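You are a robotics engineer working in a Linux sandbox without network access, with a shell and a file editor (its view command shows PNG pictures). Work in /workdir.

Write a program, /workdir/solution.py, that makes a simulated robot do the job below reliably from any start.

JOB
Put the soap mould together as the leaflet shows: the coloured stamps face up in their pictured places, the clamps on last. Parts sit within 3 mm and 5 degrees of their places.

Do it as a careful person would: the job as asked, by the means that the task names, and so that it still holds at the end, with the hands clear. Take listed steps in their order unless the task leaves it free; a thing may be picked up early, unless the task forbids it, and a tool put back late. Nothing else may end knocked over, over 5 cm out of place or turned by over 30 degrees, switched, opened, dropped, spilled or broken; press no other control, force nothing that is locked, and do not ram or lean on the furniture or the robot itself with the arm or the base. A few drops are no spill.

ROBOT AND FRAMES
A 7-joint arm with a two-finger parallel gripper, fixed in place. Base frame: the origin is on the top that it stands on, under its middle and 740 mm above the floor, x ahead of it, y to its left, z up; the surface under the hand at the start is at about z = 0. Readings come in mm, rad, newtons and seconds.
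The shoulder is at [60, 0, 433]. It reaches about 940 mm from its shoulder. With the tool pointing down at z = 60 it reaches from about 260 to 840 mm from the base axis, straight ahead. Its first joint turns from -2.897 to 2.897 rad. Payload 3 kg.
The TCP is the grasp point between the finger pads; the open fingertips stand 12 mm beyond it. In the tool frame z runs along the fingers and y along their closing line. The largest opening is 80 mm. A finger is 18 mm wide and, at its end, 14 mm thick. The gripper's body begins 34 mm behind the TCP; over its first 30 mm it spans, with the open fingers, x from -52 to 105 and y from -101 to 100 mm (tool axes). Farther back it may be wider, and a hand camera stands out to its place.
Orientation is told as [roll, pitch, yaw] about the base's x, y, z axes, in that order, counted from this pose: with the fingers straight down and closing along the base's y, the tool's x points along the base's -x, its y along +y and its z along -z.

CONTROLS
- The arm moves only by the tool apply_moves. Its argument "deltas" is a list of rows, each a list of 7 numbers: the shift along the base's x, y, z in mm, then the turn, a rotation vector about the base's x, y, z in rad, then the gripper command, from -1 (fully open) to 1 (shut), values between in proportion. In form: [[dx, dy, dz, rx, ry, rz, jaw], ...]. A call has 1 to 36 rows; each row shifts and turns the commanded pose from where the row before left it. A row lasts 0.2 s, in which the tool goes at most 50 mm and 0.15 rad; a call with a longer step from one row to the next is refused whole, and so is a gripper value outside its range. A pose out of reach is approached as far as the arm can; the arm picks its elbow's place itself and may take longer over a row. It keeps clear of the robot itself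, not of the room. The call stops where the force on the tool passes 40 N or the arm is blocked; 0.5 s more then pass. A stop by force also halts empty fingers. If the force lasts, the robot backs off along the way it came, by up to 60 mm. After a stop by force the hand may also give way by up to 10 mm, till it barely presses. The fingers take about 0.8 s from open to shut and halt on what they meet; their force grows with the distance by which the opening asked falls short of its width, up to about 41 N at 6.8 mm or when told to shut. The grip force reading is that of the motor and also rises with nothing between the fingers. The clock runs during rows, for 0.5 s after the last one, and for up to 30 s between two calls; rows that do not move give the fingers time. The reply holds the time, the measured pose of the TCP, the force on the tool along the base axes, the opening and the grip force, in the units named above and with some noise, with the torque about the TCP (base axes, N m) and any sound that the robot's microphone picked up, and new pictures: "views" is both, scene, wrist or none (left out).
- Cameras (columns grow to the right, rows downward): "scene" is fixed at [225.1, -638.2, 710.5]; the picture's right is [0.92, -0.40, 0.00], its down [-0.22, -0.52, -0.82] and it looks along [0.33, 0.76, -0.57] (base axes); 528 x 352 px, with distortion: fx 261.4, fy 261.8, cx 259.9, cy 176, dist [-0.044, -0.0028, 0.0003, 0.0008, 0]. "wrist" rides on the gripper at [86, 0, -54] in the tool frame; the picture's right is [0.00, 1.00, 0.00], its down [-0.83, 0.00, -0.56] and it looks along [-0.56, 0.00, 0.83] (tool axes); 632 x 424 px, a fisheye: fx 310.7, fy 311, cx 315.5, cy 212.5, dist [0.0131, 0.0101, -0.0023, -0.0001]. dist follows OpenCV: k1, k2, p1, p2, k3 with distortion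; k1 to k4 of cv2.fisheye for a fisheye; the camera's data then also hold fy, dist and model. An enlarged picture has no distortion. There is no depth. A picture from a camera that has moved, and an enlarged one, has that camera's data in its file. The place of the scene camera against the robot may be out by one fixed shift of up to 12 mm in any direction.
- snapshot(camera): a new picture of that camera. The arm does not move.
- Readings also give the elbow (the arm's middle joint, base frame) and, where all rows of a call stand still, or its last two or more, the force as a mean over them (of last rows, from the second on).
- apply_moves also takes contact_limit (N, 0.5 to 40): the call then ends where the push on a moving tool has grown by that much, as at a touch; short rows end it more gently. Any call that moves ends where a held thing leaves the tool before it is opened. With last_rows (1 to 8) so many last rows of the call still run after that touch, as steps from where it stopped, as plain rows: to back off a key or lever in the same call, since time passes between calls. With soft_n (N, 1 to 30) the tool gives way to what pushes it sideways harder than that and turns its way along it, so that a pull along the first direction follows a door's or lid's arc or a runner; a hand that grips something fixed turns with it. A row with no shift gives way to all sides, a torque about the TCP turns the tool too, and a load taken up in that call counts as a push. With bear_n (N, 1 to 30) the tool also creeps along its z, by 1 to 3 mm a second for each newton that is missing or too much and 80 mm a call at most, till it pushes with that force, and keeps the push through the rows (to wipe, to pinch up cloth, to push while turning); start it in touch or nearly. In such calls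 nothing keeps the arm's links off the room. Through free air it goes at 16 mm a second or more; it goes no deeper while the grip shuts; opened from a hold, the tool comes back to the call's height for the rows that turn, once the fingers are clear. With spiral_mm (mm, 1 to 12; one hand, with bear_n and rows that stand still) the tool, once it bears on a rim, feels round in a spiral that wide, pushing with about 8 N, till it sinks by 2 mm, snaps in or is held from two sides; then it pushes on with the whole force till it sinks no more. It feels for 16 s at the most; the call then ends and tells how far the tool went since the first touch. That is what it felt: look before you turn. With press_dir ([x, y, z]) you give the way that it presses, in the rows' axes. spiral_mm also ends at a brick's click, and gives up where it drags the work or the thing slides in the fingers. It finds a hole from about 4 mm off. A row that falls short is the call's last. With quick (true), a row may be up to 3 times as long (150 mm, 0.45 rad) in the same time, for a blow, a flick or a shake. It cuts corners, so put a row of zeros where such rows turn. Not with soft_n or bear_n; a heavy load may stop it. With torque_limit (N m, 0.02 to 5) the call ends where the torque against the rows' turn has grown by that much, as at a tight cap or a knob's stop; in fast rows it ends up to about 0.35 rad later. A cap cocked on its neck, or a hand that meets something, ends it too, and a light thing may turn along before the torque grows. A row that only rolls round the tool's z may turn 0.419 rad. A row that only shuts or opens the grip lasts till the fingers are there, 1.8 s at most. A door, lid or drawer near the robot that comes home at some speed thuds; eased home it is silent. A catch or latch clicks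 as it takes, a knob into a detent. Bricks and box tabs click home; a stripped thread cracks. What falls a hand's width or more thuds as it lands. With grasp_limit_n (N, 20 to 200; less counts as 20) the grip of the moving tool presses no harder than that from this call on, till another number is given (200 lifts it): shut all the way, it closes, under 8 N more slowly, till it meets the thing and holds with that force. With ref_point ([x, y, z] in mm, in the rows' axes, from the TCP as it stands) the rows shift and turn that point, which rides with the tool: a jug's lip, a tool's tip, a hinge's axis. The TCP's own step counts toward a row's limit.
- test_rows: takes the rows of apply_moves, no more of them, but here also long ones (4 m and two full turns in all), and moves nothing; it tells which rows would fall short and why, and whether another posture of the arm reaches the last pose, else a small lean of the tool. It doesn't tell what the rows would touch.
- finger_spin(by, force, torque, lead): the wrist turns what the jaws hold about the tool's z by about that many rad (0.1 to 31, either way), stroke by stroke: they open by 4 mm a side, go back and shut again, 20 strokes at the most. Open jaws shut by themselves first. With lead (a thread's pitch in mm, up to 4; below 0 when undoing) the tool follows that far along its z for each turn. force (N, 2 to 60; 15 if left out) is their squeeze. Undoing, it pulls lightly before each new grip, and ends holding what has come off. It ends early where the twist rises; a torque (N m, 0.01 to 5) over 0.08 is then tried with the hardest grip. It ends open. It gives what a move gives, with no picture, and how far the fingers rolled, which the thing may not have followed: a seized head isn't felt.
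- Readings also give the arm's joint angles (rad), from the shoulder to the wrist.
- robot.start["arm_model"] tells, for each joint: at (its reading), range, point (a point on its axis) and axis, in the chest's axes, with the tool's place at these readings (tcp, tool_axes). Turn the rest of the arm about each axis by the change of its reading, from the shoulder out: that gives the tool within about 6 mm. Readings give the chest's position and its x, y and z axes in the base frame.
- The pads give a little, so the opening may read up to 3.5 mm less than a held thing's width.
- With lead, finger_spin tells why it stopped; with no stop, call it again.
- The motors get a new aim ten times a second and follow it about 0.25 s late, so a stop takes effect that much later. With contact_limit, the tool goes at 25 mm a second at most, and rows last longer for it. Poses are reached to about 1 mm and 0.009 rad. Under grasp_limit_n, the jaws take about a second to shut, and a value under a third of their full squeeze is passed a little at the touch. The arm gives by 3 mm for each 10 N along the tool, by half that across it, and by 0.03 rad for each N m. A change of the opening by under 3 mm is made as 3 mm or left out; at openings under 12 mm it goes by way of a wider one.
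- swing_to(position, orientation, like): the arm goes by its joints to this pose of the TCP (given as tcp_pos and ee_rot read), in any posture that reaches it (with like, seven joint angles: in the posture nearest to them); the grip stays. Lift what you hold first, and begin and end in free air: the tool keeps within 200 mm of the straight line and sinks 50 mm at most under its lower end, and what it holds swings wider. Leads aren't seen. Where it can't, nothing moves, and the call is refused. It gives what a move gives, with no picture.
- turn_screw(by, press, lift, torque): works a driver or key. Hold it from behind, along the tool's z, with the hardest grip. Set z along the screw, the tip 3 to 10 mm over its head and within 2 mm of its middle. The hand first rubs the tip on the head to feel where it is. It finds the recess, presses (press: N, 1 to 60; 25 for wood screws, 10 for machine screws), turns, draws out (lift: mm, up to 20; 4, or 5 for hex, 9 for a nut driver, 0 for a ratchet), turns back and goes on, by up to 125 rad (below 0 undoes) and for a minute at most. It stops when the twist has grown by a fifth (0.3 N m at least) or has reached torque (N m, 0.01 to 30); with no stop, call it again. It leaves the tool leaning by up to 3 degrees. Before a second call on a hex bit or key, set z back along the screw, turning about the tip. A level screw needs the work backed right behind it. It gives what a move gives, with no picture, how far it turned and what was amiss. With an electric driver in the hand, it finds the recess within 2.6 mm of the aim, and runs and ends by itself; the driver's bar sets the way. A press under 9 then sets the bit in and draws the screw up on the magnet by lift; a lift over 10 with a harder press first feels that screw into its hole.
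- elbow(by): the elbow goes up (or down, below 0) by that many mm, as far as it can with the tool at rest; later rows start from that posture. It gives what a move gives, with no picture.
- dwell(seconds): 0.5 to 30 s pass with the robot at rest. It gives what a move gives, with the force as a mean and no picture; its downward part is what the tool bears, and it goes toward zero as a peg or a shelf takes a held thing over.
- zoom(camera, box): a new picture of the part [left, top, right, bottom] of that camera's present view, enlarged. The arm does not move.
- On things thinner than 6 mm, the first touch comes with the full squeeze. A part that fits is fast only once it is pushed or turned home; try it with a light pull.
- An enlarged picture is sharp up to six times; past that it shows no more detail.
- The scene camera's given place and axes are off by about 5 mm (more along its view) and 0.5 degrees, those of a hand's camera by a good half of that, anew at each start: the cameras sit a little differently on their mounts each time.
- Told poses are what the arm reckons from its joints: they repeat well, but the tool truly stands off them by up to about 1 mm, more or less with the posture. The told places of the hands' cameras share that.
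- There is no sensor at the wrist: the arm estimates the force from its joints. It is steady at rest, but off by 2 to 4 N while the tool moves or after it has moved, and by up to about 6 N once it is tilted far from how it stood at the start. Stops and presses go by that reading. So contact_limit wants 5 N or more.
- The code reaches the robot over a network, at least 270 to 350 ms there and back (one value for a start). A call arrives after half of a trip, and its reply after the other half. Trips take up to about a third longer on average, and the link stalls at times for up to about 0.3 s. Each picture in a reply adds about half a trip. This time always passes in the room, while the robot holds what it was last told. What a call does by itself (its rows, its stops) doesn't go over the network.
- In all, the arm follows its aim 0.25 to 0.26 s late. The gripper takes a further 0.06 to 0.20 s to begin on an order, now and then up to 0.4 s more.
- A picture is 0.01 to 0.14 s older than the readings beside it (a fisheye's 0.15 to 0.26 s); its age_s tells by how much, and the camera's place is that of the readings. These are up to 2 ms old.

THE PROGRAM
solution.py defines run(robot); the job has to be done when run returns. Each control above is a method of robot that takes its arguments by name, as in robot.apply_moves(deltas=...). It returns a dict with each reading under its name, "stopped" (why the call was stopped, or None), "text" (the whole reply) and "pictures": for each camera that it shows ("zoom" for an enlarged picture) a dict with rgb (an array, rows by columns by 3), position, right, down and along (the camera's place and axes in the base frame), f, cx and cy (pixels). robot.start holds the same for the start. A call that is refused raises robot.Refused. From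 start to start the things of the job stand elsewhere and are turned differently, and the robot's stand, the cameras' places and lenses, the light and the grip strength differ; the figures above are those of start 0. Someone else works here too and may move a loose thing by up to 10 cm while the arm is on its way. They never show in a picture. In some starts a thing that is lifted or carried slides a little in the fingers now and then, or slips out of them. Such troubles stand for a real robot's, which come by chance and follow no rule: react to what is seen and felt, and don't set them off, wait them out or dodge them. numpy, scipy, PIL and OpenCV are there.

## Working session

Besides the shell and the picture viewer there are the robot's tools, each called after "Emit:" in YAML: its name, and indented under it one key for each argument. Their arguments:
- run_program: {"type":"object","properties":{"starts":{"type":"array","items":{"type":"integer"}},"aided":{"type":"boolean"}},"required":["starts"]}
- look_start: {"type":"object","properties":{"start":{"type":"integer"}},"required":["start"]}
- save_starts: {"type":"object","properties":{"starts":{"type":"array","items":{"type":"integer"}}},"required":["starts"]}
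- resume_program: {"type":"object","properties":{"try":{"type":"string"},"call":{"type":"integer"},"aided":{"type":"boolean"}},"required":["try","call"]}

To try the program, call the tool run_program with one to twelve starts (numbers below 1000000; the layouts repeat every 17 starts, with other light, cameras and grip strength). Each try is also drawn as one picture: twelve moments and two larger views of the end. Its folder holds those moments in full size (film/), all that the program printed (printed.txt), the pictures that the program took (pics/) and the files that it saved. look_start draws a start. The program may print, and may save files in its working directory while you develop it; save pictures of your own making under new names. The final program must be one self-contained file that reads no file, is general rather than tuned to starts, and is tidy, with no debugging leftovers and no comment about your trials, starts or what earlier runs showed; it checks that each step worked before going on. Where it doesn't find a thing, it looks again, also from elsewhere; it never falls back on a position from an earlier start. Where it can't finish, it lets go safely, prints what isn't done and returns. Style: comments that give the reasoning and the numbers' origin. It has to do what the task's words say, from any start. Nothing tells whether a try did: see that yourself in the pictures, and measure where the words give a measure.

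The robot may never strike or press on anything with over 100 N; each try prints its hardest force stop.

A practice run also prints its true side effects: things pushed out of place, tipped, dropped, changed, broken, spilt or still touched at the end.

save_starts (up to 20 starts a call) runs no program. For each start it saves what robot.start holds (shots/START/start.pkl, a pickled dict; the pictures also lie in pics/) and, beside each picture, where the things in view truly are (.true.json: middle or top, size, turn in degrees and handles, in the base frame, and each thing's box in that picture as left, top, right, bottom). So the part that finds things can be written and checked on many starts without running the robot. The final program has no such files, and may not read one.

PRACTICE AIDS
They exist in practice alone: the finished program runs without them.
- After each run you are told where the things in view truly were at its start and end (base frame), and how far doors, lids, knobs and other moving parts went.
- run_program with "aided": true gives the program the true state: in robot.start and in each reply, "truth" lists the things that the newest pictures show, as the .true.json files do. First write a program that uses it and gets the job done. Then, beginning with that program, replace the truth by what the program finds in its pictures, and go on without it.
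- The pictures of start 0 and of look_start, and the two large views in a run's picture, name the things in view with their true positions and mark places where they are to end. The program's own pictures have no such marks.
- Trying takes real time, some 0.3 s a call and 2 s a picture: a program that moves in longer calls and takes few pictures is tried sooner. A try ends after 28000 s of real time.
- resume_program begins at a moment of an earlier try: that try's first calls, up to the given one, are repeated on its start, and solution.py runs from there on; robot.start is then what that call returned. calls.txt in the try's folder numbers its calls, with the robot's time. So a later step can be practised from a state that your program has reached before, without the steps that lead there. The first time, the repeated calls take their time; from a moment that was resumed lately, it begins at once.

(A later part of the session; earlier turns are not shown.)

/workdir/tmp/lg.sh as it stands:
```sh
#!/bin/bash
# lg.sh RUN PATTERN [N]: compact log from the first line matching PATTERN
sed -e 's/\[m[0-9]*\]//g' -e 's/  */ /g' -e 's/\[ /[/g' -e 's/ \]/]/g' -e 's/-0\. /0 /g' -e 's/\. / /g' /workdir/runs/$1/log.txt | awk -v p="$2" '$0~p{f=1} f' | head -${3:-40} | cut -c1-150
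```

Emit:
run_program:
  starts: [119,120,121,123,124,125]
  aided: true

```text
start 119: the program ran to its end; ended at 1486 s after 743 calls; force stops 0; side effects: none; picture: runs/034_start119/film.png
truly, at the start (base frame, mm): pink soap stamp middle [484.0, 113.0, 6.0], turned 141.0 degrees; orange soap stamp middle [264.0, 9.0, 6.0], turned 97.0 degrees; yellow soap stamp middle [331.0, -27.0, 6.0], turned -4.0 degrees; green soap stamp middle [196.0, -200.0, 6.0], turned -67.0 degrees; purple soap stamp middle [671.0, -72.0, 6.0], turned 134.0 degrees; blue soap stamp middle [378.0, -266.0, 6.0], turned -57.0 degrees; dark mould clamp middle [183.0, 459.0, 14.0], turned 78.0 degrees; dark mould clamp middle [526.0, 484.0, 14.0], turned 86.0 degrees; long divider middle [372.0, 534.0, 29.0], turned -82.0 degrees; mould side middle [419.0, 540.0, 33.0], turned -82.0 degrees; mould side middle [467.0, 547.0, 33.0], turned 98.0 degrees; short divider middle [395.0, -93.0, 29.0], turned -101.0 degrees; short divider middle [436.0, -100.0, 29.0], turned -101.0 degrees; mould end middle [478.0, -108.0, 29.0], turned -101.0 degrees; mould end middle [519.0, -116.0, 29.0], turned -101.0 degrees; leaflet middle [653.0, 230.0, 133.0], turned -90.0 degrees
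truly, at the end (base frame, mm): pink soap stamp middle [326.0, 256.0, 26.0], turned 90.0 degrees; orange soap stamp middle [326.0, 200.0, 26.0], turned -90.0 degrees; yellow soap stamp middle [326.0, 144.0, 26.0], turned -90.0 degrees; green soap stamp middle [250.0, 256.0, 26.0], turned -90.0 degrees; purple soap stamp middle [250.0, 200.0, 26.0], turned -90.0 degrees; blue soap stamp middle [250.0, 144.0, 26.0], turned -90.0 degrees; dark mould clamp middle [288.0, 309.0, 62.0], turned -180.0 degrees; dark mould clamp middle [287.0, 92.0, 62.0], turned 0.0 degrees; long divider middle [288.0, 200.0, 47.0], turned -90.0 degrees; mould side middle [208.0, 200.0, 43.0], turned -90.0 degrees; mould side middle [368.0, 200.0, 43.0], turned 90.0 degrees; short divider middle [288.0, 228.0, 47.0], turned 0.0 degrees; short divider middle [287.0, 172.0, 47.0], turned -180.0 degrees; mould end middle [288.0, 288.0, 47.0], turned -180.0 degrees; mould end middle [287.0, 112.0, 47.0], turned 0.0 degrees; soap mould base middle [284.0, 200.0, 12.0], turned -90.0 degrees
yellow stamp: the yellow stamp is not under the hand
yellow stamp: the yellow stamp is not where it was
purple stamp: the purple stamp slipped out
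long divider: the long divider slipped out
long divider: the long divider is not where it was
short divider: the short divider slipped out
The mould is together.

start 120: the program ran to its end; ended at 619 s after 298 calls; force stops 0; side effects: none; picture: runs/034_start120/film.png
truly, at the start (base frame, mm): pink soap stamp middle [335.0, 84.0, 6.0], turned 74.0 degrees; orange soap stamp middle [303.0, 143.0, 6.0], turned -88.0 degrees; yellow soap stamp middle [357.0, 209.0, 6.0], turned -176.0 degrees; green soap stamp middle [455.0, -45.0, 6.0], turned 92.0 degrees; purple soap stamp middle [582.0, 17.0, 6.0], turned 147.0 degrees; blue soap stamp middle [221.0, -32.0, 6.0], turned 38.0 degrees; dark mould clamp middle [102.0, 721.0, 14.0], turned -113.0 degrees; dark mould clamp middle [324.0, 717.0, 20.0], turned -83.0 degrees; long divider middle [371.0, 724.0, 29.0], turned -83.0 degrees; mould side middle [419.0, 730.0, 33.0], turned -83.0 degrees; mould side middle [467.0, 736.0, 33.0], turned 97.0 degrees; short divider middle [416.0, 127.0, 29.0], turned -93.0 degrees; short divider middle [458.0, 125.0, 29.0], turned -93.0 degrees; mould end middle [477.0, 330.0, 23.0], turned 117.0 degrees; mould end middle [661.0, 84.0, 23.0], turned -104.0 degrees; slotted rest middle [479.0, 124.0, 10.0], turned -93.0 degrees
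truly, at the end (base frame, mm): pink soap stamp middle [326.0, 456.0, 26.0], turned -90.0 degrees; orange soap stamp middle [326.0, 400.0, 26.0], turned 90.0 degrees; yellow soap stamp middle [326.0, 344.0, 26.0], turned -91.0 degrees; green soap stamp middle [250.0, 456.0, 26.0], turned -90.0 degrees; purple soap stamp middle [250.0, 400.0, 26.0], turned -90.0 degrees; blue soap stamp middle [153.0, 3.0, 6.0], turned 38.0 degrees; dark mould clamp middle [102.0, 721.0, 14.0], turned -113.0 degrees; dark mould clamp middle [324.0, 717.0, 20.0], turned -83.0 degrees; long divider middle [371.0, 724.0, 29.0], turned -83.0 degrees; mould side middle [419.0, 730.0, 33.0], turned -83.0 degrees; mould side middle [467.0, 736.0, 33.0], turned 97.0 degrees; short divider middle [416.0, 127.0, 29.0], turned -93.0 degrees; short divider middle [458.0, 125.0, 29.0], turned -93.0 degrees; mould end middle [477.0, 330.0, 23.0], turned 117.0 degrees; mould end middle [661.0, 84.0, 23.0], turned -104.0 degrees; slotted rest middle [479.0, 124.0, 10.0], turned -93.0 degrees
blue stamp: the blue stamp is not under the hand
blue stamp: the blue stamp is not where it was
blue stamp: the blue stamp is not where it was
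blue stamp: the blue stamp is not where it was
blue stamp: the blue stamp is not where it was
blue stamp: the blue stamp is not where it was
blue stamp: the blue stamp is not where it was
Not done: blue stamp, side, side, end, end, long divider, short divider, short divider, clamp, clamp

start 121: the program ran to its end; ended at 1119 s after 553 calls; force stops 0; side effects: none; picture: runs/034_start121/film.png
truly, at the start (base frame, mm): pink soap stamp middle [544.0, -109.0, 6.0], turned 136.0 degrees; orange soap stamp middle [213.0, 45.0, 6.0], turned -164.0 degrees; yellow soap stamp middle [251.0, -49.0, 6.0], turned -2.0 degrees; green soap stamp middle [280.0, -192.0, 6.0], turned 48.0 degrees; purple soap stamp middle [259.0, -367.0, 6.0], turned -166.0 degrees; blue soap stamp middle [197.0, -147.0, 6.0], turned -147.0 degrees; dark mould clamp middle [648.0, 232.0, 20.0], turned -144.0 degrees; dark mould clamp middle [676.0, 193.0, 20.0], turned -144.0 degrees; long divider middle [705.0, 155.0, 29.0], turned -144.0 degrees; mould side middle [733.0, 116.0, 33.0], turned -144.0 degrees; mould side middle [762.0, 78.0, 33.0], turned 36.0 degrees; short divider middle [329.0, -237.0, 29.0], turned -135.0 degrees; short divider middle [359.0, -267.0, 29.0], turned -135.0 degrees; mould end middle [398.0, -154.0, 23.0], turned -41.0 degrees; mould end middle [472.0, -436.0, 23.0], turned -31.0 degrees; soap mould base middle [449.0, 46.0, 12.0], turned -135.0 degrees
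truly, at the end (base frame, mm): pink soap stamp middle [517.0, 57.0, 26.0], turned 45.0 degrees; orange soap stamp middle [478.0, 17.0, 26.0], turned 45.0 degrees; yellow soap stamp middle [438.0, -22.0, 26.0], turned -135.0 degrees; green soap stamp middle [464.0, 111.0, 26.0], turned -135.0 degrees; purple soap stamp middle [424.0, 71.0, 26.0], turned -135.0 degrees; blue soap stamp middle [385.0, 31.0, 26.0], turned -135.0 degrees; dark mould clamp middle [528.0, 121.0, 62.0], turned -45.0 degrees; dark mould clamp middle [374.0, -33.0, 62.0], turned -45.0 degrees; long divider middle [451.0, 44.0, 47.0], turned -135.0 degrees; mould side middle [394.0, 100.0, 43.0], turned -135.0 degrees; mould side middle [508.0, -12.0, 43.0], turned 45.0 degrees; short divider middle [471.0, 64.0, 47.0], turned 135.0 degrees; short divider middle [431.0, 24.0, 47.0], turned -45.0 degrees; mould end middle [389.0, -18.0, 47.0], turned -45.0 degrees; mould end middle [513.0, 106.0, 47.0], turned 135.0 degrees; soap mould base middle [449.0, 46.0, 12.0], turned -135.0 degrees
purple stamp: the purple stamp is not under the hand
purple stamp: the purple stamp is not where it was
end: the end is not where it was
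long divider: the long divider is not where it was
The mould is together.

start 123: the program ran to its end; ended at 1583 s after 807 calls; force stops 0; side effects: none; picture: runs/034_start123/film.png
truly, at the start (base frame, mm): pink soap stamp middle [458.0, 260.0, 6.0], turned 46.0 degrees; orange soap stamp middle [464.0, 468.0, 6.0], turned -120.0 degrees; yellow soap stamp middle [362.0, -15.0, 6.0], turned -82.0 degrees; green soap stamp middle [207.0, 156.0, 6.0], turned -95.0 degrees; purple soap stamp middle [292.0, 157.0, 6.0], turned 55.0 degrees; blue soap stamp middle [199.0, 96.0, 6.0], turned -94.0 degrees; dark mould clamp middle [216.0, 766.0, 14.0], turned 109.0 degrees; dark mould clamp middle [350.0, 690.0, 20.0], turned -87.0 degrees; long divider middle [398.0, 692.0, 29.0], turned -87.0 degrees; mould side middle [446.0, 695.0, 33.0], turned -87.0 degrees; mould side middle [494.0, 697.0, 33.0], turned 93.0 degrees; short divider middle [374.0, 113.0, 29.0], turned -86.0 degrees; short divider middle [416.0, 116.0, 29.0], turned -86.0 degrees; mould end middle [632.0, 33.0, 23.0], turned 95.0 degrees; mould end middle [500.0, 122.0, 29.0], turned -86.0 degrees; soap mould base middle [284.0, 400.0, 12.0], turned -90.0 degrees
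truly, at the end (base frame, mm): blue soap stamp middle [250.0, 344.0, 26.0], turned -90.0 degrees; dark mould clamp middle [288.0, 508.0, 62.0], turned 0.0 degrees; dark mould clamp middle [288.0, 291.0, 62.0], turned 0.0 degrees; long divider middle [288.0, 400.0, 47.0], turned -90.0 degrees; mould side middle [208.0, 400.0, 43.0], turned -90.0 degrees; mould side middle [368.0, 400.0, 43.0], turned 90.0 degrees; short divider middle [288.0, 372.0, 47.0], turned 0.0 degrees; short divider middle [288.0, 428.0, 47.0], turned 0.0 degrees; mould end middle [288.0, 488.0, 47.0], turned -180.0 degrees; mould end middle [288.0, 312.0, 47.0], turned 0.0 degrees; slotted rest middle [438.0, 118.0, 10.0], turned -86.0 degrees; soap mould base middle [284.0, 400.0, 12.0], turned -90.0 degrees
blue stamp: the blue stamp is not under the hand
blue stamp: the blue stamp is not where it was
short divider: the short divider is not where it was
short divider: the short divider is not where it was
short divider: the short divider is not where it was
short divider: the short divider is not where it was
short divider: the short divider is not where it was
short divider: the short divider is not where it was
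short divider: the short divider cannot be reached
short divider: the short divider cannot be reached
short divider: the short divider is not where it was
short divider: the short divider is not where it was
short divider: the short divider is not where it was
short divider: the short divider is not where it was
Not done: short divider

start 124: the program ran to its end; ended at 1167 s after 575 calls; force stops 0; side effects: none; picture: runs/034_start124/film.png
truly, at the start (base frame, mm): pink soap stamp middle [265.0, -424.0, 6.0], turned 17.0 degrees; orange soap stamp middle [238.0, -209.0, 6.0], turned 148.0 degrees; yellow soap stamp middle [173.0, -264.0, 6.0], turned -128.0 degrees; green soap stamp middle [19.0, -277.0, 6.0], turned -66.0 degrees; purple soap stamp middle [199.0, -74.0, 6.0], turned -129.0 degrees; blue soap stamp middle [158.0, -132.0, 6.0], turned -112.0 degrees; dark mould clamp middle [467.0, 374.0, 14.0], turned 94.0 degrees; dark mould clamp middle [527.0, -164.0, 14.0], turned -118.0 degrees; long divider middle [666.0, 191.0, 29.0], turned -108.0 degrees; mould side middle [712.0, 176.0, 33.0], turned -108.0 degrees; mould side middle [757.0, 162.0, 33.0], turned 72.0 degrees; short divider middle [294.0, -272.0, 29.0], turned -135.0 degrees; short divider middle [323.0, -302.0, 29.0], turned -135.0 degrees; mould end middle [353.0, -332.0, 29.0], turned -135.0 degrees; mould end middle [465.0, -466.0, 23.0], turned -155.0 degrees; soap mould base middle [413.0, 11.0, 12.0], turned -135.0 degrees
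truly, at the end (base frame, mm): pink soap stamp middle [482.0, 21.0, 26.0], turned 45.0 degrees; orange soap stamp middle [442.0, -18.0, 26.0], turned -135.0 degrees; yellow soap stamp middle [402.0, -58.0, 26.0], turned -135.0 degrees; green soap stamp middle [428.0, 75.0, 26.0], turned -135.0 degrees; purple soap stamp middle [389.0, 35.0, 26.0], turned -135.0 degrees; blue soap stamp middle [349.0, -4.0, 26.0], turned 45.0 degrees; dark mould clamp middle [492.0, 85.0, 62.0], turned 135.0 degrees; dark mould clamp middle [338.0, -68.0, 62.0], turned -45.0 degrees; long divider middle [415.0, 9.0, 47.0], turned -135.0 degrees; mould side middle [359.0, 65.0, 43.0], turned -135.0 degrees; mould side middle [472.0, -48.0, 43.0], turned 45.0 degrees; short divider middle [435.0, 29.0, 47.0], turned 135.0 degrees; short divider middle [396.0, -11.0, 47.0], turned -45.0 degrees; mould end middle [353.0, -54.0, 47.0], turned -45.0 degrees; mould end middle [478.0, 71.0, 47.0], turned 135.0 degrees; soap mould base middle [413.0, 11.0, 12.0], turned -135.0 degrees
purple stamp: the purple stamp is not under the hand
purple stamp: the purple stamp is not where it was
blue stamp: the blue stamp is not under the hand
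The mould is together.

start 125: the program ran to its end; ended at 1258 s after 641 calls; force stops 0; side effects: none; picture: runs/034_start125/film.png
truly, at the start (base frame, mm): pink soap stamp middle [586.0, 86.0, 6.0], turned -14.0 degrees; orange soap stamp middle [204.0, 147.0, 6.0], turned -80.0 degrees; yellow soap stamp middle [240.0, 28.0, 6.0], turned 83.0 degrees; green soap stamp middle [263.0, -116.0, 6.0], turned 132.0 degrees; purple soap stamp middle [255.0, 89.0, 6.0], turned -86.0 degrees; blue soap stamp middle [386.0, 205.0, 6.0], turned -23.0 degrees; dark mould clamp middle [73.0, 585.0, 14.0], turned -31.0 degrees; dark mould clamp middle [445.0, 610.0, 14.0], turned 101.0 degrees; long divider middle [266.0, 656.0, 29.0], turned -74.0 degrees; mould side middle [312.0, 669.0, 33.0], turned -74.0 degrees; mould side middle [358.0, 682.0, 33.0], turned 106.0 degrees; short divider middle [352.0, 61.0, 29.0], turned -92.0 degrees; short divider middle [394.0, 59.0, 29.0], turned -92.0 degrees; mould end middle [450.0, 272.0, 23.0], turned 94.0 degrees; mould end middle [478.0, 56.0, 29.0], turned -92.0 degrees; soap mould base middle [235.0, 350.0, 12.0], turned -90.0 degrees
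truly, at the end (base frame, mm): pink soap stamp middle [276.0, 406.0, 26.0], turned -90.0 degrees; orange soap stamp middle [276.0, 350.0, 26.0], turned -90.0 degrees; yellow soap stamp middle [276.0, 294.0, 26.0], turned -90.0 degrees; green soap stamp middle [200.0, 406.0, 26.0], turned -90.0 degrees; purple soap stamp middle [200.0, 350.0, 26.0], turned -90.0 degrees; blue soap stamp middle [200.0, 294.0, 26.0], turned 90.0 degrees; dark mould clamp middle [238.0, 460.0, 62.0], turned 0.0 degrees; dark mould clamp middle [238.0, 242.0, 62.0], turned 0.0 degrees; long divider middle [237.0, 350.0, 47.0], turned -90.0 degrees; mould side middle [158.0, 350.0, 43.0], turned -90.0 degrees; mould side middle [318.0, 350.0, 43.0], turned 90.0 degrees; short divider middle [237.0, 322.0, 47.0], turned -180.0 degrees; short divider middle [237.0, 378.0, 47.0], turned 0.0 degrees; mould end middle [237.0, 262.0, 47.0], turned 0.0 degrees; mould end middle [237.0, 438.0, 47.0], turned 180.0 degrees; soap mould base middle [235.0, 350.0, 12.0], turned -90.0 degrees
long divider: the long divider is not where it was
The mould is together.
```

```bash
cd /workdir; tmp/lg.sh 034_start120 '^blue stamp' 60
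```

```text
blue stamp t=371
[d37] inspect 0.91 [220 -30.3 5.1] up [0 0 1.] [-0.1 0.3 0 -0.1 0.1 -0.]
 true-est [2 -0.3 0.9] tilt 0 est 0.1
 plan 7.5 aside [0 3 14.4] lean 30 bite 6
[d38] near 0.00 [-0.1 0 0 0 0 -0.1]
 near 0.00 [0 0 0 0 0 0.]
!! blue stamp: the blue stamp is not under the hand
[d39]!! blue stamp: the blue stamp is not where it was
[d40] inspect 0.62 [151.8 3.9 4.9] up [0 0 1.] [0.8 0.5 -0.8 0 -0.1 -0.4]
 true-est [-1.4 -0.4 1.1] tilt 0 est 0.1
 drag [122.2 -44.5 0.] [172.5 -0.5 27.5] [-0.8 -0.2 -0.5]
 touched [173 -1.2 25.2] [-3.9 1.8 2.7] stopped in row 16: the force on the tool changed by as much as was asked; the commanded pose now lies on the r
 dragged [295.4 -44.8 18.] [-8.3 4.9 7.4] the arm fell short -0.5, 0.44]
width: 0.0
gripper_force: 17.4
joint angles: [0.033, 0.803, -0.052, 2.377, -0.255, 0.93, -0.033]
elbow: [345.1, 5.1, 593.1]
joints allow a turn about the tool's z of: [2.967, -4.189]
chest position: [0.0, -0.2, 433.3]
chest axes: [[1.0, 0.0, 0.0001], [0.0, 1.0, 0.0], [-0.0001, 0.0, 1.0]]
[d41]!! blue stamp: the blue stamp is not where it was
[d42] inspect 0.60 [152.1 3.8 5.] up [0 0 1.] [0.2 0.8 -0.8 -0.1 0 -1.]
 true-est [-1.2 -0.2 1.] tilt 0 est 0.1
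 drag [122.2 -44.5 0.] [172.7 -0.5 27.5] [-0.8 -0.2 -0.5]
 touched [173.5 -1.2 25.2] [-4.6 0.9 1.2] stopped in row 16: the force on the tool changed by as much as was asked; the commanded pose now lies on the
 dragged [295.4 -44.6 17.8] [-8.2 4.3 8.8] the arm fell short 0.52, 0.24]
width: 0.0
gripper_force: 20.7
joint angles: [0.044, 0.803, -0.059, 2.377, -0.246, 0.929, -0.04]
elbow: [345.0, 8.2, 593.0]
joints allow a turn about the tool's z of: [2.967, -4.189]
chest position: [0.0, -0.2, 433.3]
chest axes: [[1.0, 0.0, 0.0001], [0.0, 1.0, 0.0], [-0.0001, 0.0, 1.0]]
[d43]!! blue stamp: the blue stamp is not where it was
[d44] inspect 0.61 [152.3 3.7 5.3] up [0 0 1.] [0.3 0.4 -0.5 -0.1 0 -0.9]
 true-est [-1 -0.2 0.7] tilt 0 est 0.0
 drag [122.2 -44.5 0.] [172.9 -3.3 27.9] [-0.8 0.2 -0.5]
 touched [173.9 -4 25.3] [-1.2 -0.4 -0.3] stopped in row 17: the force on the tool changed by as much as was asked; the commanded pose now lies on the
 dragged [294.4 -46.7 18.2] [-6.2 0.2 7.6] the arm fell short -0.24, -0.22]
width: 0.0
gripper_force: 20.3
joint angles: [-0.22, 0.808, 0.002, 2.349, 0.04, 0.963, 0.0]
elbow: [338.9, -62.3, 591.8]
joints allow a turn about the tool's z of: [2.793, -4.363]
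chest position: [0.0, -0.2, 433.3]
chest axes: [[1.0, 0.0, 0.0001], [0.0, 1.0, 0.0], [-0.0001, 0.0, 1.0]]
[d45]!! blue stamp: the blue stamp is not where it was
[d46] inspect 0.60 [152.2 3.8 5.1] up [0 0 1.] [0.4 0.5 -0.8 0 0 -1.2]
 true-est [-1.1 -0.1 0.9] tilt 0 est 0.1
 drag [122.2 -44.5 0.] [172.8 -3.2 27.7] [-0.8 0.2 -0.5]
 touched [173.8 -4 25.3] [0.3 -1.7 5.4] stopped in row 17: the force on the tool changed by as much as was asked; the commanded pose now lies on the r
 dragged [293.8 -46.9 18.] [-8.1 3.6 7.5] the arm fell short , -0.04]
width: 0.0
gripper_force: 20.1
joint angles: [-0.213, 0.806, -0.005, 2.353, 0.047, 0.96, -0.005]
elbow: [338.9, -60.0, 592.0]
joints allow a turn about the tool's z of: [2.793, -4.363]
chest position: [-0.1, -0.2, 433.3]
chest axes: [[1.0, 0.0, 0.0001], [0.0, 1.0, 0.0], [-0.0001, 0.0, 1.0]]
[d47]!! blue stamp: the blue stamp is not where it was
```

```bash
cd /workdir && tmp/lg.sh 034_start123 '^short divider' 75
```

```text
short divider t=843
[d93] inspect 0.73 [416.4 116.3 30.4] up [0 0 1.] [0.1 -0.3 0.5 -0.1 0.1 -0.3]
 true-est [0.2 -0.4 -1.4] tilt 0 est 0.1
 plan 1.6 seat [20 0 15.] lean 0 bite 20
[d94] near 0.87 [-0.1 -0.5 -0.3 -0.3 0.1 0.1]
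 width 4.0
[d95] held 0.84 [-0.5 0.6 -0.6 0.4 0.1 0.]
 true-est [0.3 0 -0.5] tilt 0 est 0.3
 locate 0.78 0 0 [0.1 -1 -0.5 0 -0.2 0.1]
[d96] held 0.88 [-0.1 0.3 -0.2 0 -0.1 -0.1]
 true-est [1.5 -0.5 -0.1] tilt 1 est 0.5
 try (0.8, 0, 0) base 0.73 above 51.9/inf beside 0.4 [0.2 -0.4 51.4 -0.2 -0.4 -0.] None [-0.1 0.8 -0.1]
[d97] held 0.88 [-0.4 -0.1 -0.5 0 0.2 0.]
 true-est [1.4 -0.3 0.1] tilt 0 est 0.1
 try (0.8, 0, 0) base 0.74 above 38.9/42.2 beside 0.6 [0.3 -0.3 38.6 0.1 0.2 -0.3] None [0 0.8 -1.3]
[d98] held 0.90 [-0.4 -0.3 -0.3 -0.1 -0.2 0.]
 true-est [1.2 0.7 0.5] tilt 0 est 0.3
 try (0.8, 0, 0) base 0.74 above 15.2/19.2 beside 0.4 [-0.4 -0.2 14.6 0.1 -0.4 0.2] None [-1 0.4 -1.4]
[d99] held 0.88 [-0.3 0.1 -0.7 0 0.2 0.]
 true-est [2.2 0.2 1.] tilt 0 est 0.5
 try (0.8, 0, 0) base 0.70 above 0.9/5.0 beside 0.6 [-0.4 0.1 0.4 0.2 0.4 0.1] None [0.4 0.4 -1.4]
[d100] confirm short divider 0.94 above/beside [-0.1 0.4]
 true-est [1.6 0.1 0.9] tilt 0 est 0.2
short divider t=905
[d101] inspect 0.73 [374.6 113.2 29.9] up [0 0 1.] [-0.3 0.1 0.1 -0.1 -0.3 180.]
 true-est [0.2 0.4 -0.9] tilt 0 est 0.1
 plan 1.6 seat [20 0 15.] lean 0 bite 20
[d102] near 0.87 [-0.4 -0.4 -0.2 -0.1 0.1 0.1]
 width 4.0
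[d103] held 0.84 [-0.5 0.2 -0.4 -0.1 0.1 -0.2]
 true-est [1.2 0.2 -0.7] tilt 0 est 0.3
 locate 0.62 -6 0 [-0.2 -0.2 -0.7 0 0 -0.1]
[d104] held 0.89 [0 -0.3 -0.4 0.1 -0.2 0.1]
 true-est [1 0.4 -0.] tilt 0 est 0.5
 try (0.8, 0, 0) base 0.66 above 51.9/inf beside 0.2 [-0.2 -0.1 51.5 -0.1 -0.3 0.1] None [0.6 0.4 -0.1]
[d105] held 0.89 [-0.3 0.5 -0.1 0 0.1 0.]
 true-est [1.9 -0.3 0.8] tilt 0 est 0.1
 try (0.8, 0, 0) base 0.74 above 39.1/42.2 beside 0.3 [0.1 -0.2 38.9 0 0.2 -0.1] None [-0.4 1.5 0.1]
[d106] held 0.90 [0.2 -0.8 -0.1 0.2 0.1 -0.1]
 true-est [1.5 0.1 1.6] tilt 0 est 0.2
 try (0.8, 0, 0) base 0.74 above 14.8/19.2 beside 0.9 [-0.7 -0.2 14.8 0.3 0 -0.2] None [0 -0.1 -0.3]
[d107] held 0.91 [-0.7 0.3 -0.7 0 0.1 0.1]
 true-est [1.6 0.5 1.3] tilt 0 est 0.2
 try (0.8, 0, 0) base 0.67 above 0.2/5.0 beside 1.1 [-0.8 0 -0.1 0.3 0.2 0.3] None [0.6 -0.3 -0.1]
[d108] confirm short divider 0.89 above/beside [-0.1 0.5]
 true-est [0.8 0.7 0.7] tilt 0 est 0.1
[d109] locate 0.52 -6 0 [-0.7 0.6 0 -0.2 -0.2 0.1]
[d110] locate 0.45 -6 0 [0.2 0.2 -0.2 0 0 -0.]
 audit pink s 0.85/0.80 orange 0.68/0.67 yellow 0.73/0.75 green 0.88/0.47 purple 0.90/0.88 blue s 0.67/0.89 side 0.68/0.76 side 0.74/0.69 end 0.76/0.7
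clamp t=975
[d111] inspect 0.73 [215.5 766 14.] up [0 0 1.] [-0.3 0 0.8 -0.1 -0.2 -0.1]
 true-est [0.2 0.5 0.] tilt 0 est 0.4
 plan 2.5 seat [21 0 17.4] lean 10 bite 10
[d112] near 0.83 [-0.1 -0.1 -0.5 0 0.4 -0.]
 width 11.5
[d113] held 0.82 [-0.7 0.1 0.7 -0.6 0.1 0.1]
 true-est [0.4 0.1 0.3] tilt 1 est 0.4
 locate 0.63 0 0 [0 0.4 0.5 0 0.1 0.1]
[d114] held 0.76 [0.1 0.5 -0.6 -0.1 -0.1 -0.]
 true-est [0.6 -0.8 0.1] tilt 0 est 0.2
 try (0.8, 0, 0) base 0.69 above 28.3/inf beside 0.2 [-0.1 0 28 -0.2 -0.2 0.1] None [0.5 0.9 -0.4]
[d115] held 0.77 [0.2 -0.3 0.4 0.1 0 0.]
 true-est [0.5 -0.2 0.2] tilt 0 est 0.4
 try (0.8, 0, 0) base 0.69 above 15.1/18.2 beside 1.3 [-0.1 0.8 14.8 0.3 0.1 -0.2] None [0.5 0.5 -0.7]
[d116] held 0.78 [-0.3 0.1 -0.2 0 0.1 -0.]
 true-est [0.2 -1 -0.] tilt 0 est 0.2
 try (0.8, 0, 0) base 0.72 above 5.3/8.5 beside 0.8 [0.3 0.4 5.1 0.2 0.1 0.1] None [0.4 0.3 -0.5]
[d117] confirm clamp 0.76 above/beside [0.5 0.5]
 true-est [0.6 -0.7 0.2] tilt 0 est 0.2
clamp t=1034
[d118] inspect 0.45 [349.7 690.2 20.9] up [0 0 1.] [0.2 0.1 1.4 0 -0.5 -179.9]
 true-est [-0.2 -0.3 -0.9] tilt 0 est 0.2
 plan 3.3 seat [-21 0 21.4] lean 10 bite 6
[d119] near 0.75 [0 0 -0.7 0 -0.1 -0.]
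 width 11.0
```

```bash
cd /workdir && sed -i 's/cut -c1-150/cut -c1-${W:-150}/' tmp/lg.sh && grep -n 'audit' runs/034_start123/log.txt | sed -e 's/\[m[0-9]*\]//g' | cut -c1-330; grep -h 'locate' runs/034_start123/log.txt | sed -e 's/\[m[0-9]*\]//g' | tail -8; grep -B3 -A3 -m1 'not where it was' <(tmp/lg.sh 034_start123 '^clamp' 100)
```

```text
56:  audit pink s 0.80/0.89 orange 0.77/0.80 yellow 0.63/0.69
131:  audit pink s 0.82/0.89 orange 0.79/0.76 yellow 0.77/0.89 green  0.89/0.89 purple 0.89/0.90 blue s 0.91/0.92
175:  audit pink s 0.76/0.83 orange 0.85/0.86 yellow 0.64/0.76 green  0.85/0.80 purple 0.90/0.90 blue s 0.91/0.91 side 0.66/0.71 side 0.76/0.73
219:  audit pink s 0.89/0.90 orange 0.85/0.87 yellow 0.87/0.91 green  0.90/0.85 purple 0.89/0.89 blue s 0.93/0.91 side 0.72/0.75 side 0.77/0.73 end 0.75/0.80 end 0.78/0.79
242:  audit pink s 0.87/0.90 orange 0.81/0.86 yellow 0.76/0.84 green  0.89/0.86 purple 0.89/0.90 blue s 0.92/0.90 side 0.71/0.76 side 0.79/0.77 end 0.63/0.75 end 0.84/0.86 long d 0.94/0.95
291:  audit pink s 0.85/0.80 orange 0.68/0.67 yellow 0.73/0.75 green  0.88/0.47 purple 0.90/0.88 blue s 0.67/0.89 side 0.68/0.76 side 0.74/0.69 end 0.76/0.73 end 0.79/0.77 long d 0.95/0.95 short  0.04/0.95 short  0.94/0.94
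334:  audit pink s 0.86/0.45 orange 0.80/0.44 yellow 0.74/0.40 green  0.88/0.37 purple 0.90/0.49 blue s 0.93/0.46 side 0.73/0.52 side 0.71/0.51 end 0.74/0.25 end 0.79/0.40 long d 0.94/0.92 short  0.39/0.37 short  0.94/0.78 clamp 0.70/0.16 clamp 0.77/0.22
  locate 0.78 0 0 [ 0.1 -1.  -0.5  0.  -0.2  0.1]
  locate 0.62 -6 0 [-0.2 -0.2 -0.7 -0.  -0.  -0.1]
[d109]  locate 0.52 -6 0 [-0.7  0.6 -0.  -0.2 -0.2  0.1]
[d110]  locate 0.45 -6 0 [ 0.2  0.2 -0.2 -0.   0.  -0. ]
  locate 0.63 0 0 [-0.   0.4  0.5 -0.   0.1  0.1]
  locate 0.63 0 0 [-0.6 -1.5 -1.1  0.   0.1  0. ]
[d125]  locate 0.53 -6 0 [-0.4  0.9  0.1 -0.  -0.1 -0. ]
[d126]  locate 0.53 -6 0 [-6.8 -0.1  0.3  0.1  0.  -0.1]
short divider t=1100
[d127] confirm short divider 0.44 above/beside [0 1.8]
 true-est [-0.2 -7.5 0.2] tilt 0 est 0.1
[d128][d129][d130][d131][d132][d133][d134][d135][d136][d137][d138][d139]!! short divider: the short divider is not where it was
[d140][d141]!! short divider: the short divider is not where it was
[d142][d143][d144]!! short divider: the short divider is not where it was
[d145][d146][d147]!! short divider: the short divider is not where it was
```

```bash
cd /workdir && cat tmp/top.py | head -30; python tmp/top.py 3 1 7 10 2>&1 | tail -3; grep -n "^3 \|^3:" tmp/list.txt | cut -c1-900
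```

```text
# top.py N.. : top views from the truth
exec(open('/workdir/tmp/dev.py').read())
COL={'pink':(255,120,180),'orange':(255,140,0),'yellow':(220,200,0),'green':(0,170,0),'purple':(140,0,200),'blue':(0,80,255),'wood':(170,100,40),'dark':(60,30,10),'white':(150,150,150),'rest':(200,170,120)}
def topview(things,x0=-50,y0=-380,k=1.0,S=760,extra=()):
    im=np.full((S,S,3),255,np.uint8)
    def box(b,c,th):
        for i in range(len(b)):
            P=b.centre[i]+(np.array(list(itertools.product((-1,1),repeat=3)))*b.half[i])@b.axes[i].T
            q=np.c_[(P[:,0]-x0)*k,S-(P[:,1]-y0)*k]; cv2.polylines(im,[cv2.convexHull((q*8).astype(np.int32))],True,c,th,cv2.LINE_AA,3)
    box(STAND,(0,0,0),2); box(FOOT[:1],(0,0,0),1)
    for t in things: box(t.hull,COL[t.material],2 if t.kind=='stamp' else 1)
    for b,c in extra: box(b,c,1)
    return im
if __name__=='__main__' and sys.argv[0].endswith('top.py'):
    ims=[]
    for n in map(int,sys.argv[1:]):
        vs,tr,st=survey(n); im=topview(truth_things(tr),50,-420,.85,720); cv2.putText(im,str(n%17),(600,30),0,1,(0,0,0),2); ims.append(im)
    savemont(ims,2)
             ~~~~~~^^^
  File "<string>", line 63, in survey
IndexError: list index out of range
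```

```bash
cd /workdir && cat tmp/dev.py | head -70
```

```text
import glob,json,sys,time,pickle,os
exec(compile(''.join(open(f).read() for f in sorted(glob.glob('/workdir/src/*.py'))),'/workdir/tmp/all.py','exec'))
open('/workdir/tmp/all.py','w').write(''.join(open(f).read() for f in sorted(glob.glob('/workdir/src/*.py'))))
print=_print; LOG=print
np.set_printoptions(precision=2,suppress=True,linewidth=170)
def loadpic(path):
    path=path.replace('.png','')
    d=json.load(open(path+'.json')); d={k:(np.array(v) if isinstance(v,list) else v) for k,v in d.items()}
    d['rgb']=cv2.imread(path+'.png')[...,::-1].copy(); return d
def draw(view,probes,k=1):
    im=cv2.resize(view.rgb,None,fx=k,fy=k,interpolation=cv2.INTER_CUBIC)
    for p in probes:
        if p.view is view:
            for q,a in zip(view.project(apply(p.thing.pose,p.points)),p.agreed):
                cv2.circle(im,tuple(int(round(((x+.5)*k-.5)*8)) for x in q),8,(0,255,0) if a>.25 else (255,0,0),-1,cv2.LINE_AA,3)
    return im
def savemont(ims,cols,path='/workdir/tmp/a.png'):
    H=max(a.shape[0] for a in ims); W=max(a.shape[1] for a in ims)
    ims=[cv2.copyMakeBorder(a,0,H-a.shape[0],0,W-a.shape[1],0) for a in ims]
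    while len(ims)%cols: ims.append(ims[0]*0)
    cv2.imwrite(path,np.vstack([np.hstack(ims[i:i+cols]) for i in range(0,len(ims),cols)])[...,::-1])
def show(T): return f'{T[:3,3]} rpy {np.degrees(Rotation.from_matrix(T[:3,:3]).as_euler("xyz"))}'
CT=pose([86,0,-54],np.array([[0,1,0],[-.8272,0,-.5619],[-.5619,0,.8272]]).T)
def mkview(f,cam,w=80):
    v=View(loadpic(f),cam); v.screen=(finger_boxes(w).grown(2)+HAND_BODY).at(v.told@inverse(CT)); return v
def dims(things,views,U,others=(),reach=1.8,pix=False):
    "joint linear solve for plane offsets (symmetric in x)"
    probes=[]
    for t in things:
        bl=boxes_of(o for o in (*things,*others) if o is not t)
        probes+=[p for p in (EdgeProbe(t,v,bl,reach) for v in views) if p.count]
    idx={id(u.owner):6*n for n,u in enumerate(U)}; N=6*len(U); keys={}; ent=[]; r0=0; rows=[]
    for p in probes:
        w=apply(p.thing.pose,p.points); b=np.zeros((p.count,N)); v=p.view
        for o,f,s in((p.thing,p.thing.pose,1),(v.camera,v.frame,-1),(v,v.told@v.error,-1)):
            if id(o) in idx: b[:,idx[id(o)]:idx[id(o)]+6]=s*p.jacobian(f,w)
        rows.append(b); sl=p.slope@p.thing.pose[:3,:3]; E=p.thing.shape.edge_ends[p.edge]
        for i in range(p.count):
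            for k in range(3):
                if E[i,0,k]==E[i,1,k]:
                    c=E[i,0,k]; sg=np.sign(c) if k==0 else 1
                    ent.append((r0+i,keys.setdefault((p.thing.kind,'xyz'[k],round(c*sg,2)),len(keys)),sl[i,k]*sg))
            if pix and v.lens.get('model'):
                for k in range(2): ent.append((r0+i,keys.setdefault(('pix','uv'[k],0),len(keys)),p.normal[i,k]))
        r0+=p.count
    J=np.zeros((r0,N+len(keys))); J[:,:N]=np.concatenate(rows)
    for r,c,v in ent: J[r,N+c]+=v
    off,st=(np.concatenate(x) for x in zip(*(p.peaks() for p in probes)))
    sc=np.concatenate([p.scale for p in probes]); sh=np.concatenate([p.share for p in probes]); nz=np.hypot(.35,.12*sc)
    K=np.r_[np.concatenate([u.sigma for u in U])**-2.,np.ones(len(keys))*2]; x=np.zeros(J.shape[1])
    dr=np.r_[np.concatenate([twist_between(u.prior,u.value) for u in U]),np.zeros(len(keys))]
    for g in np.geomspace(reach/1.5,.15,15):
        bel=st*np.exp(-.5*((off-(J@x)[:,None])/np.hypot(g*sc,nz)[:,None])**2); b=bel.argmax(1)[:,None]
        w=np.take_along_axis(bel,b,1)[:,0]*sh/nz**2; tg=np.take_along_axis(off,b,1)[:,0]
        x=np.linalg.solve(J.T@(w[:,None]*J)+np.diag(K),J.T@(w*tg)-K*dr)
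    last=None
    for k in sorted(keys):
        if k[:2]!=last: print('\n',*k[:2],end=': '); last=k[:2]
        print(f'{k[2]}>{k[2]+x[N+keys[k]]:.2f}',end=' ')
    print()
    return x[:N].reshape(-1,6)
def survey(n):
    out,tr,st=pickle.load(open(sorted(glob.glob(f'/workdir/runs/*_start{n}/survey.pkl'))[0],'rb'))
    cam=Camera(); vs=[]
    for o in out:
        v=View(o,cam); v.screen=(finger_boxes(80).grown(3)+HAND_BODY).at(v.told@inverse(CT)); vs.append(v)
    return vs,tr,st
def survey2(n):
    out,tr,st=pickle.load(open(sorted(glob.glob(f'/workdir/runs/*_start{n}/survey2.pkl'))[-1],'rb'))
    cam=Camera(); vs=[]
```

```bash
cd /workdir && sed -n 70,120p tmp/dev.py; python tmp/top.py 20 18 24 27 2>&1 | tail -3
```

```text
    cam=Camera(); vs=[]
    for o in out:
        v=View(o,cam); v.screen=(finger_boxes(80).grown(3)+HAND_BODY).at(v.told@inverse(CT)); vs.append(v)
    return vs,tr,st
def tri(obs):
    from scipy.optimize import least_squares
    r=least_squares(lambda p:np.concatenate([v.project(p)-np.array(q) for v,q in obs]),[200,0,50]); return r.x,abs(r.fun).max()
def truth_things(tr):
    out=[]
    for t in tr:
        nm=t['name']; T=pose(t['centre'],turn(2,t['yaw']*DEG)); col=None
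        if 'stamp' in nm: k='stamp'; col=nm.split()[0]; T[2,3]=5.5; T=T@pose((0,0,0),turn(2,90*DEG))
        elif 'base' in nm: k='base'
        elif 'rest' in nm: k='long rest' if t['size'][1]>200 else 'short rest'
        elif 'leaflet' in nm:
            if 'leaflet' not in SHAPES: continue
            k='leaflet'; T=pose(t['centre'][:2]+[0],T[:3,:3])@pose((0,-96.5,0))@LEAFLET_LEAN
        elif nm in('long divider','short divider'): k=nm
        else: k=nm.split()[-1]
        if k not in SHAPES: continue
        if t.get('tilt',0)>45 and k!='stamp': T=T@pose((0,0,0),turn(0,90*DEG))
        if not any(o.kind==k and np.linalg.norm(o.pose[:3,3]-T[:3,3])<8 for o in out): out.append(Thing(k,T,col))
    return out
def restore(path):
    import types
    s=pickle.load(open(path if path.endswith('.pkl') else path+'.pkl','rb')); a=Assembler.__new__(Assembler)
    a.camera=Camera(); a.camera.offset=s['offset']; a.camera.table=s['table']; a.room=Room(); a.room.outline=s['outline']; a.room.walls=Boxes(**s['walls'])
    a.arm=types.SimpleNamespace(pose=s['pose'],aim=s['pose'],width=s['width'],joints=s['joints'],model=Kinematics(s['start']))
    a.planner=Planner(a.arm.model,a.room,s['mount']); a.held=None; a.way=None; a.lost={}; a.tag=s['tag']
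    T=a.room.things=[Thing(k,p,c) for k,c,p,_ in s['things']]; a.base=(a.room.all('base') or [None])[0]
    a.places=[p for st in leaflet_steps(a.base) for p in st]
    for t,(_,_,_,c) in zip(T,s['things']):
        if c: t.ride(a.base if c=='base' else a.arm)
        if c=='arm': a.held=t
    for p,i in zip(a.places,s['places']): p.part=T[i] if i>=0 else None
    a.grip=None
    if s['grip']: a.grip=Grip.__new__(Grip); vars(a.grip).update(s['grip'])
    return a,[View({**l,'rgb':cv2.imdecode(l['rgb'],1)},a.camera,Boxes(**b)) for l,b in s['views']]
SAVE=DUMP=TRUE=lambda *a,**k:None
```

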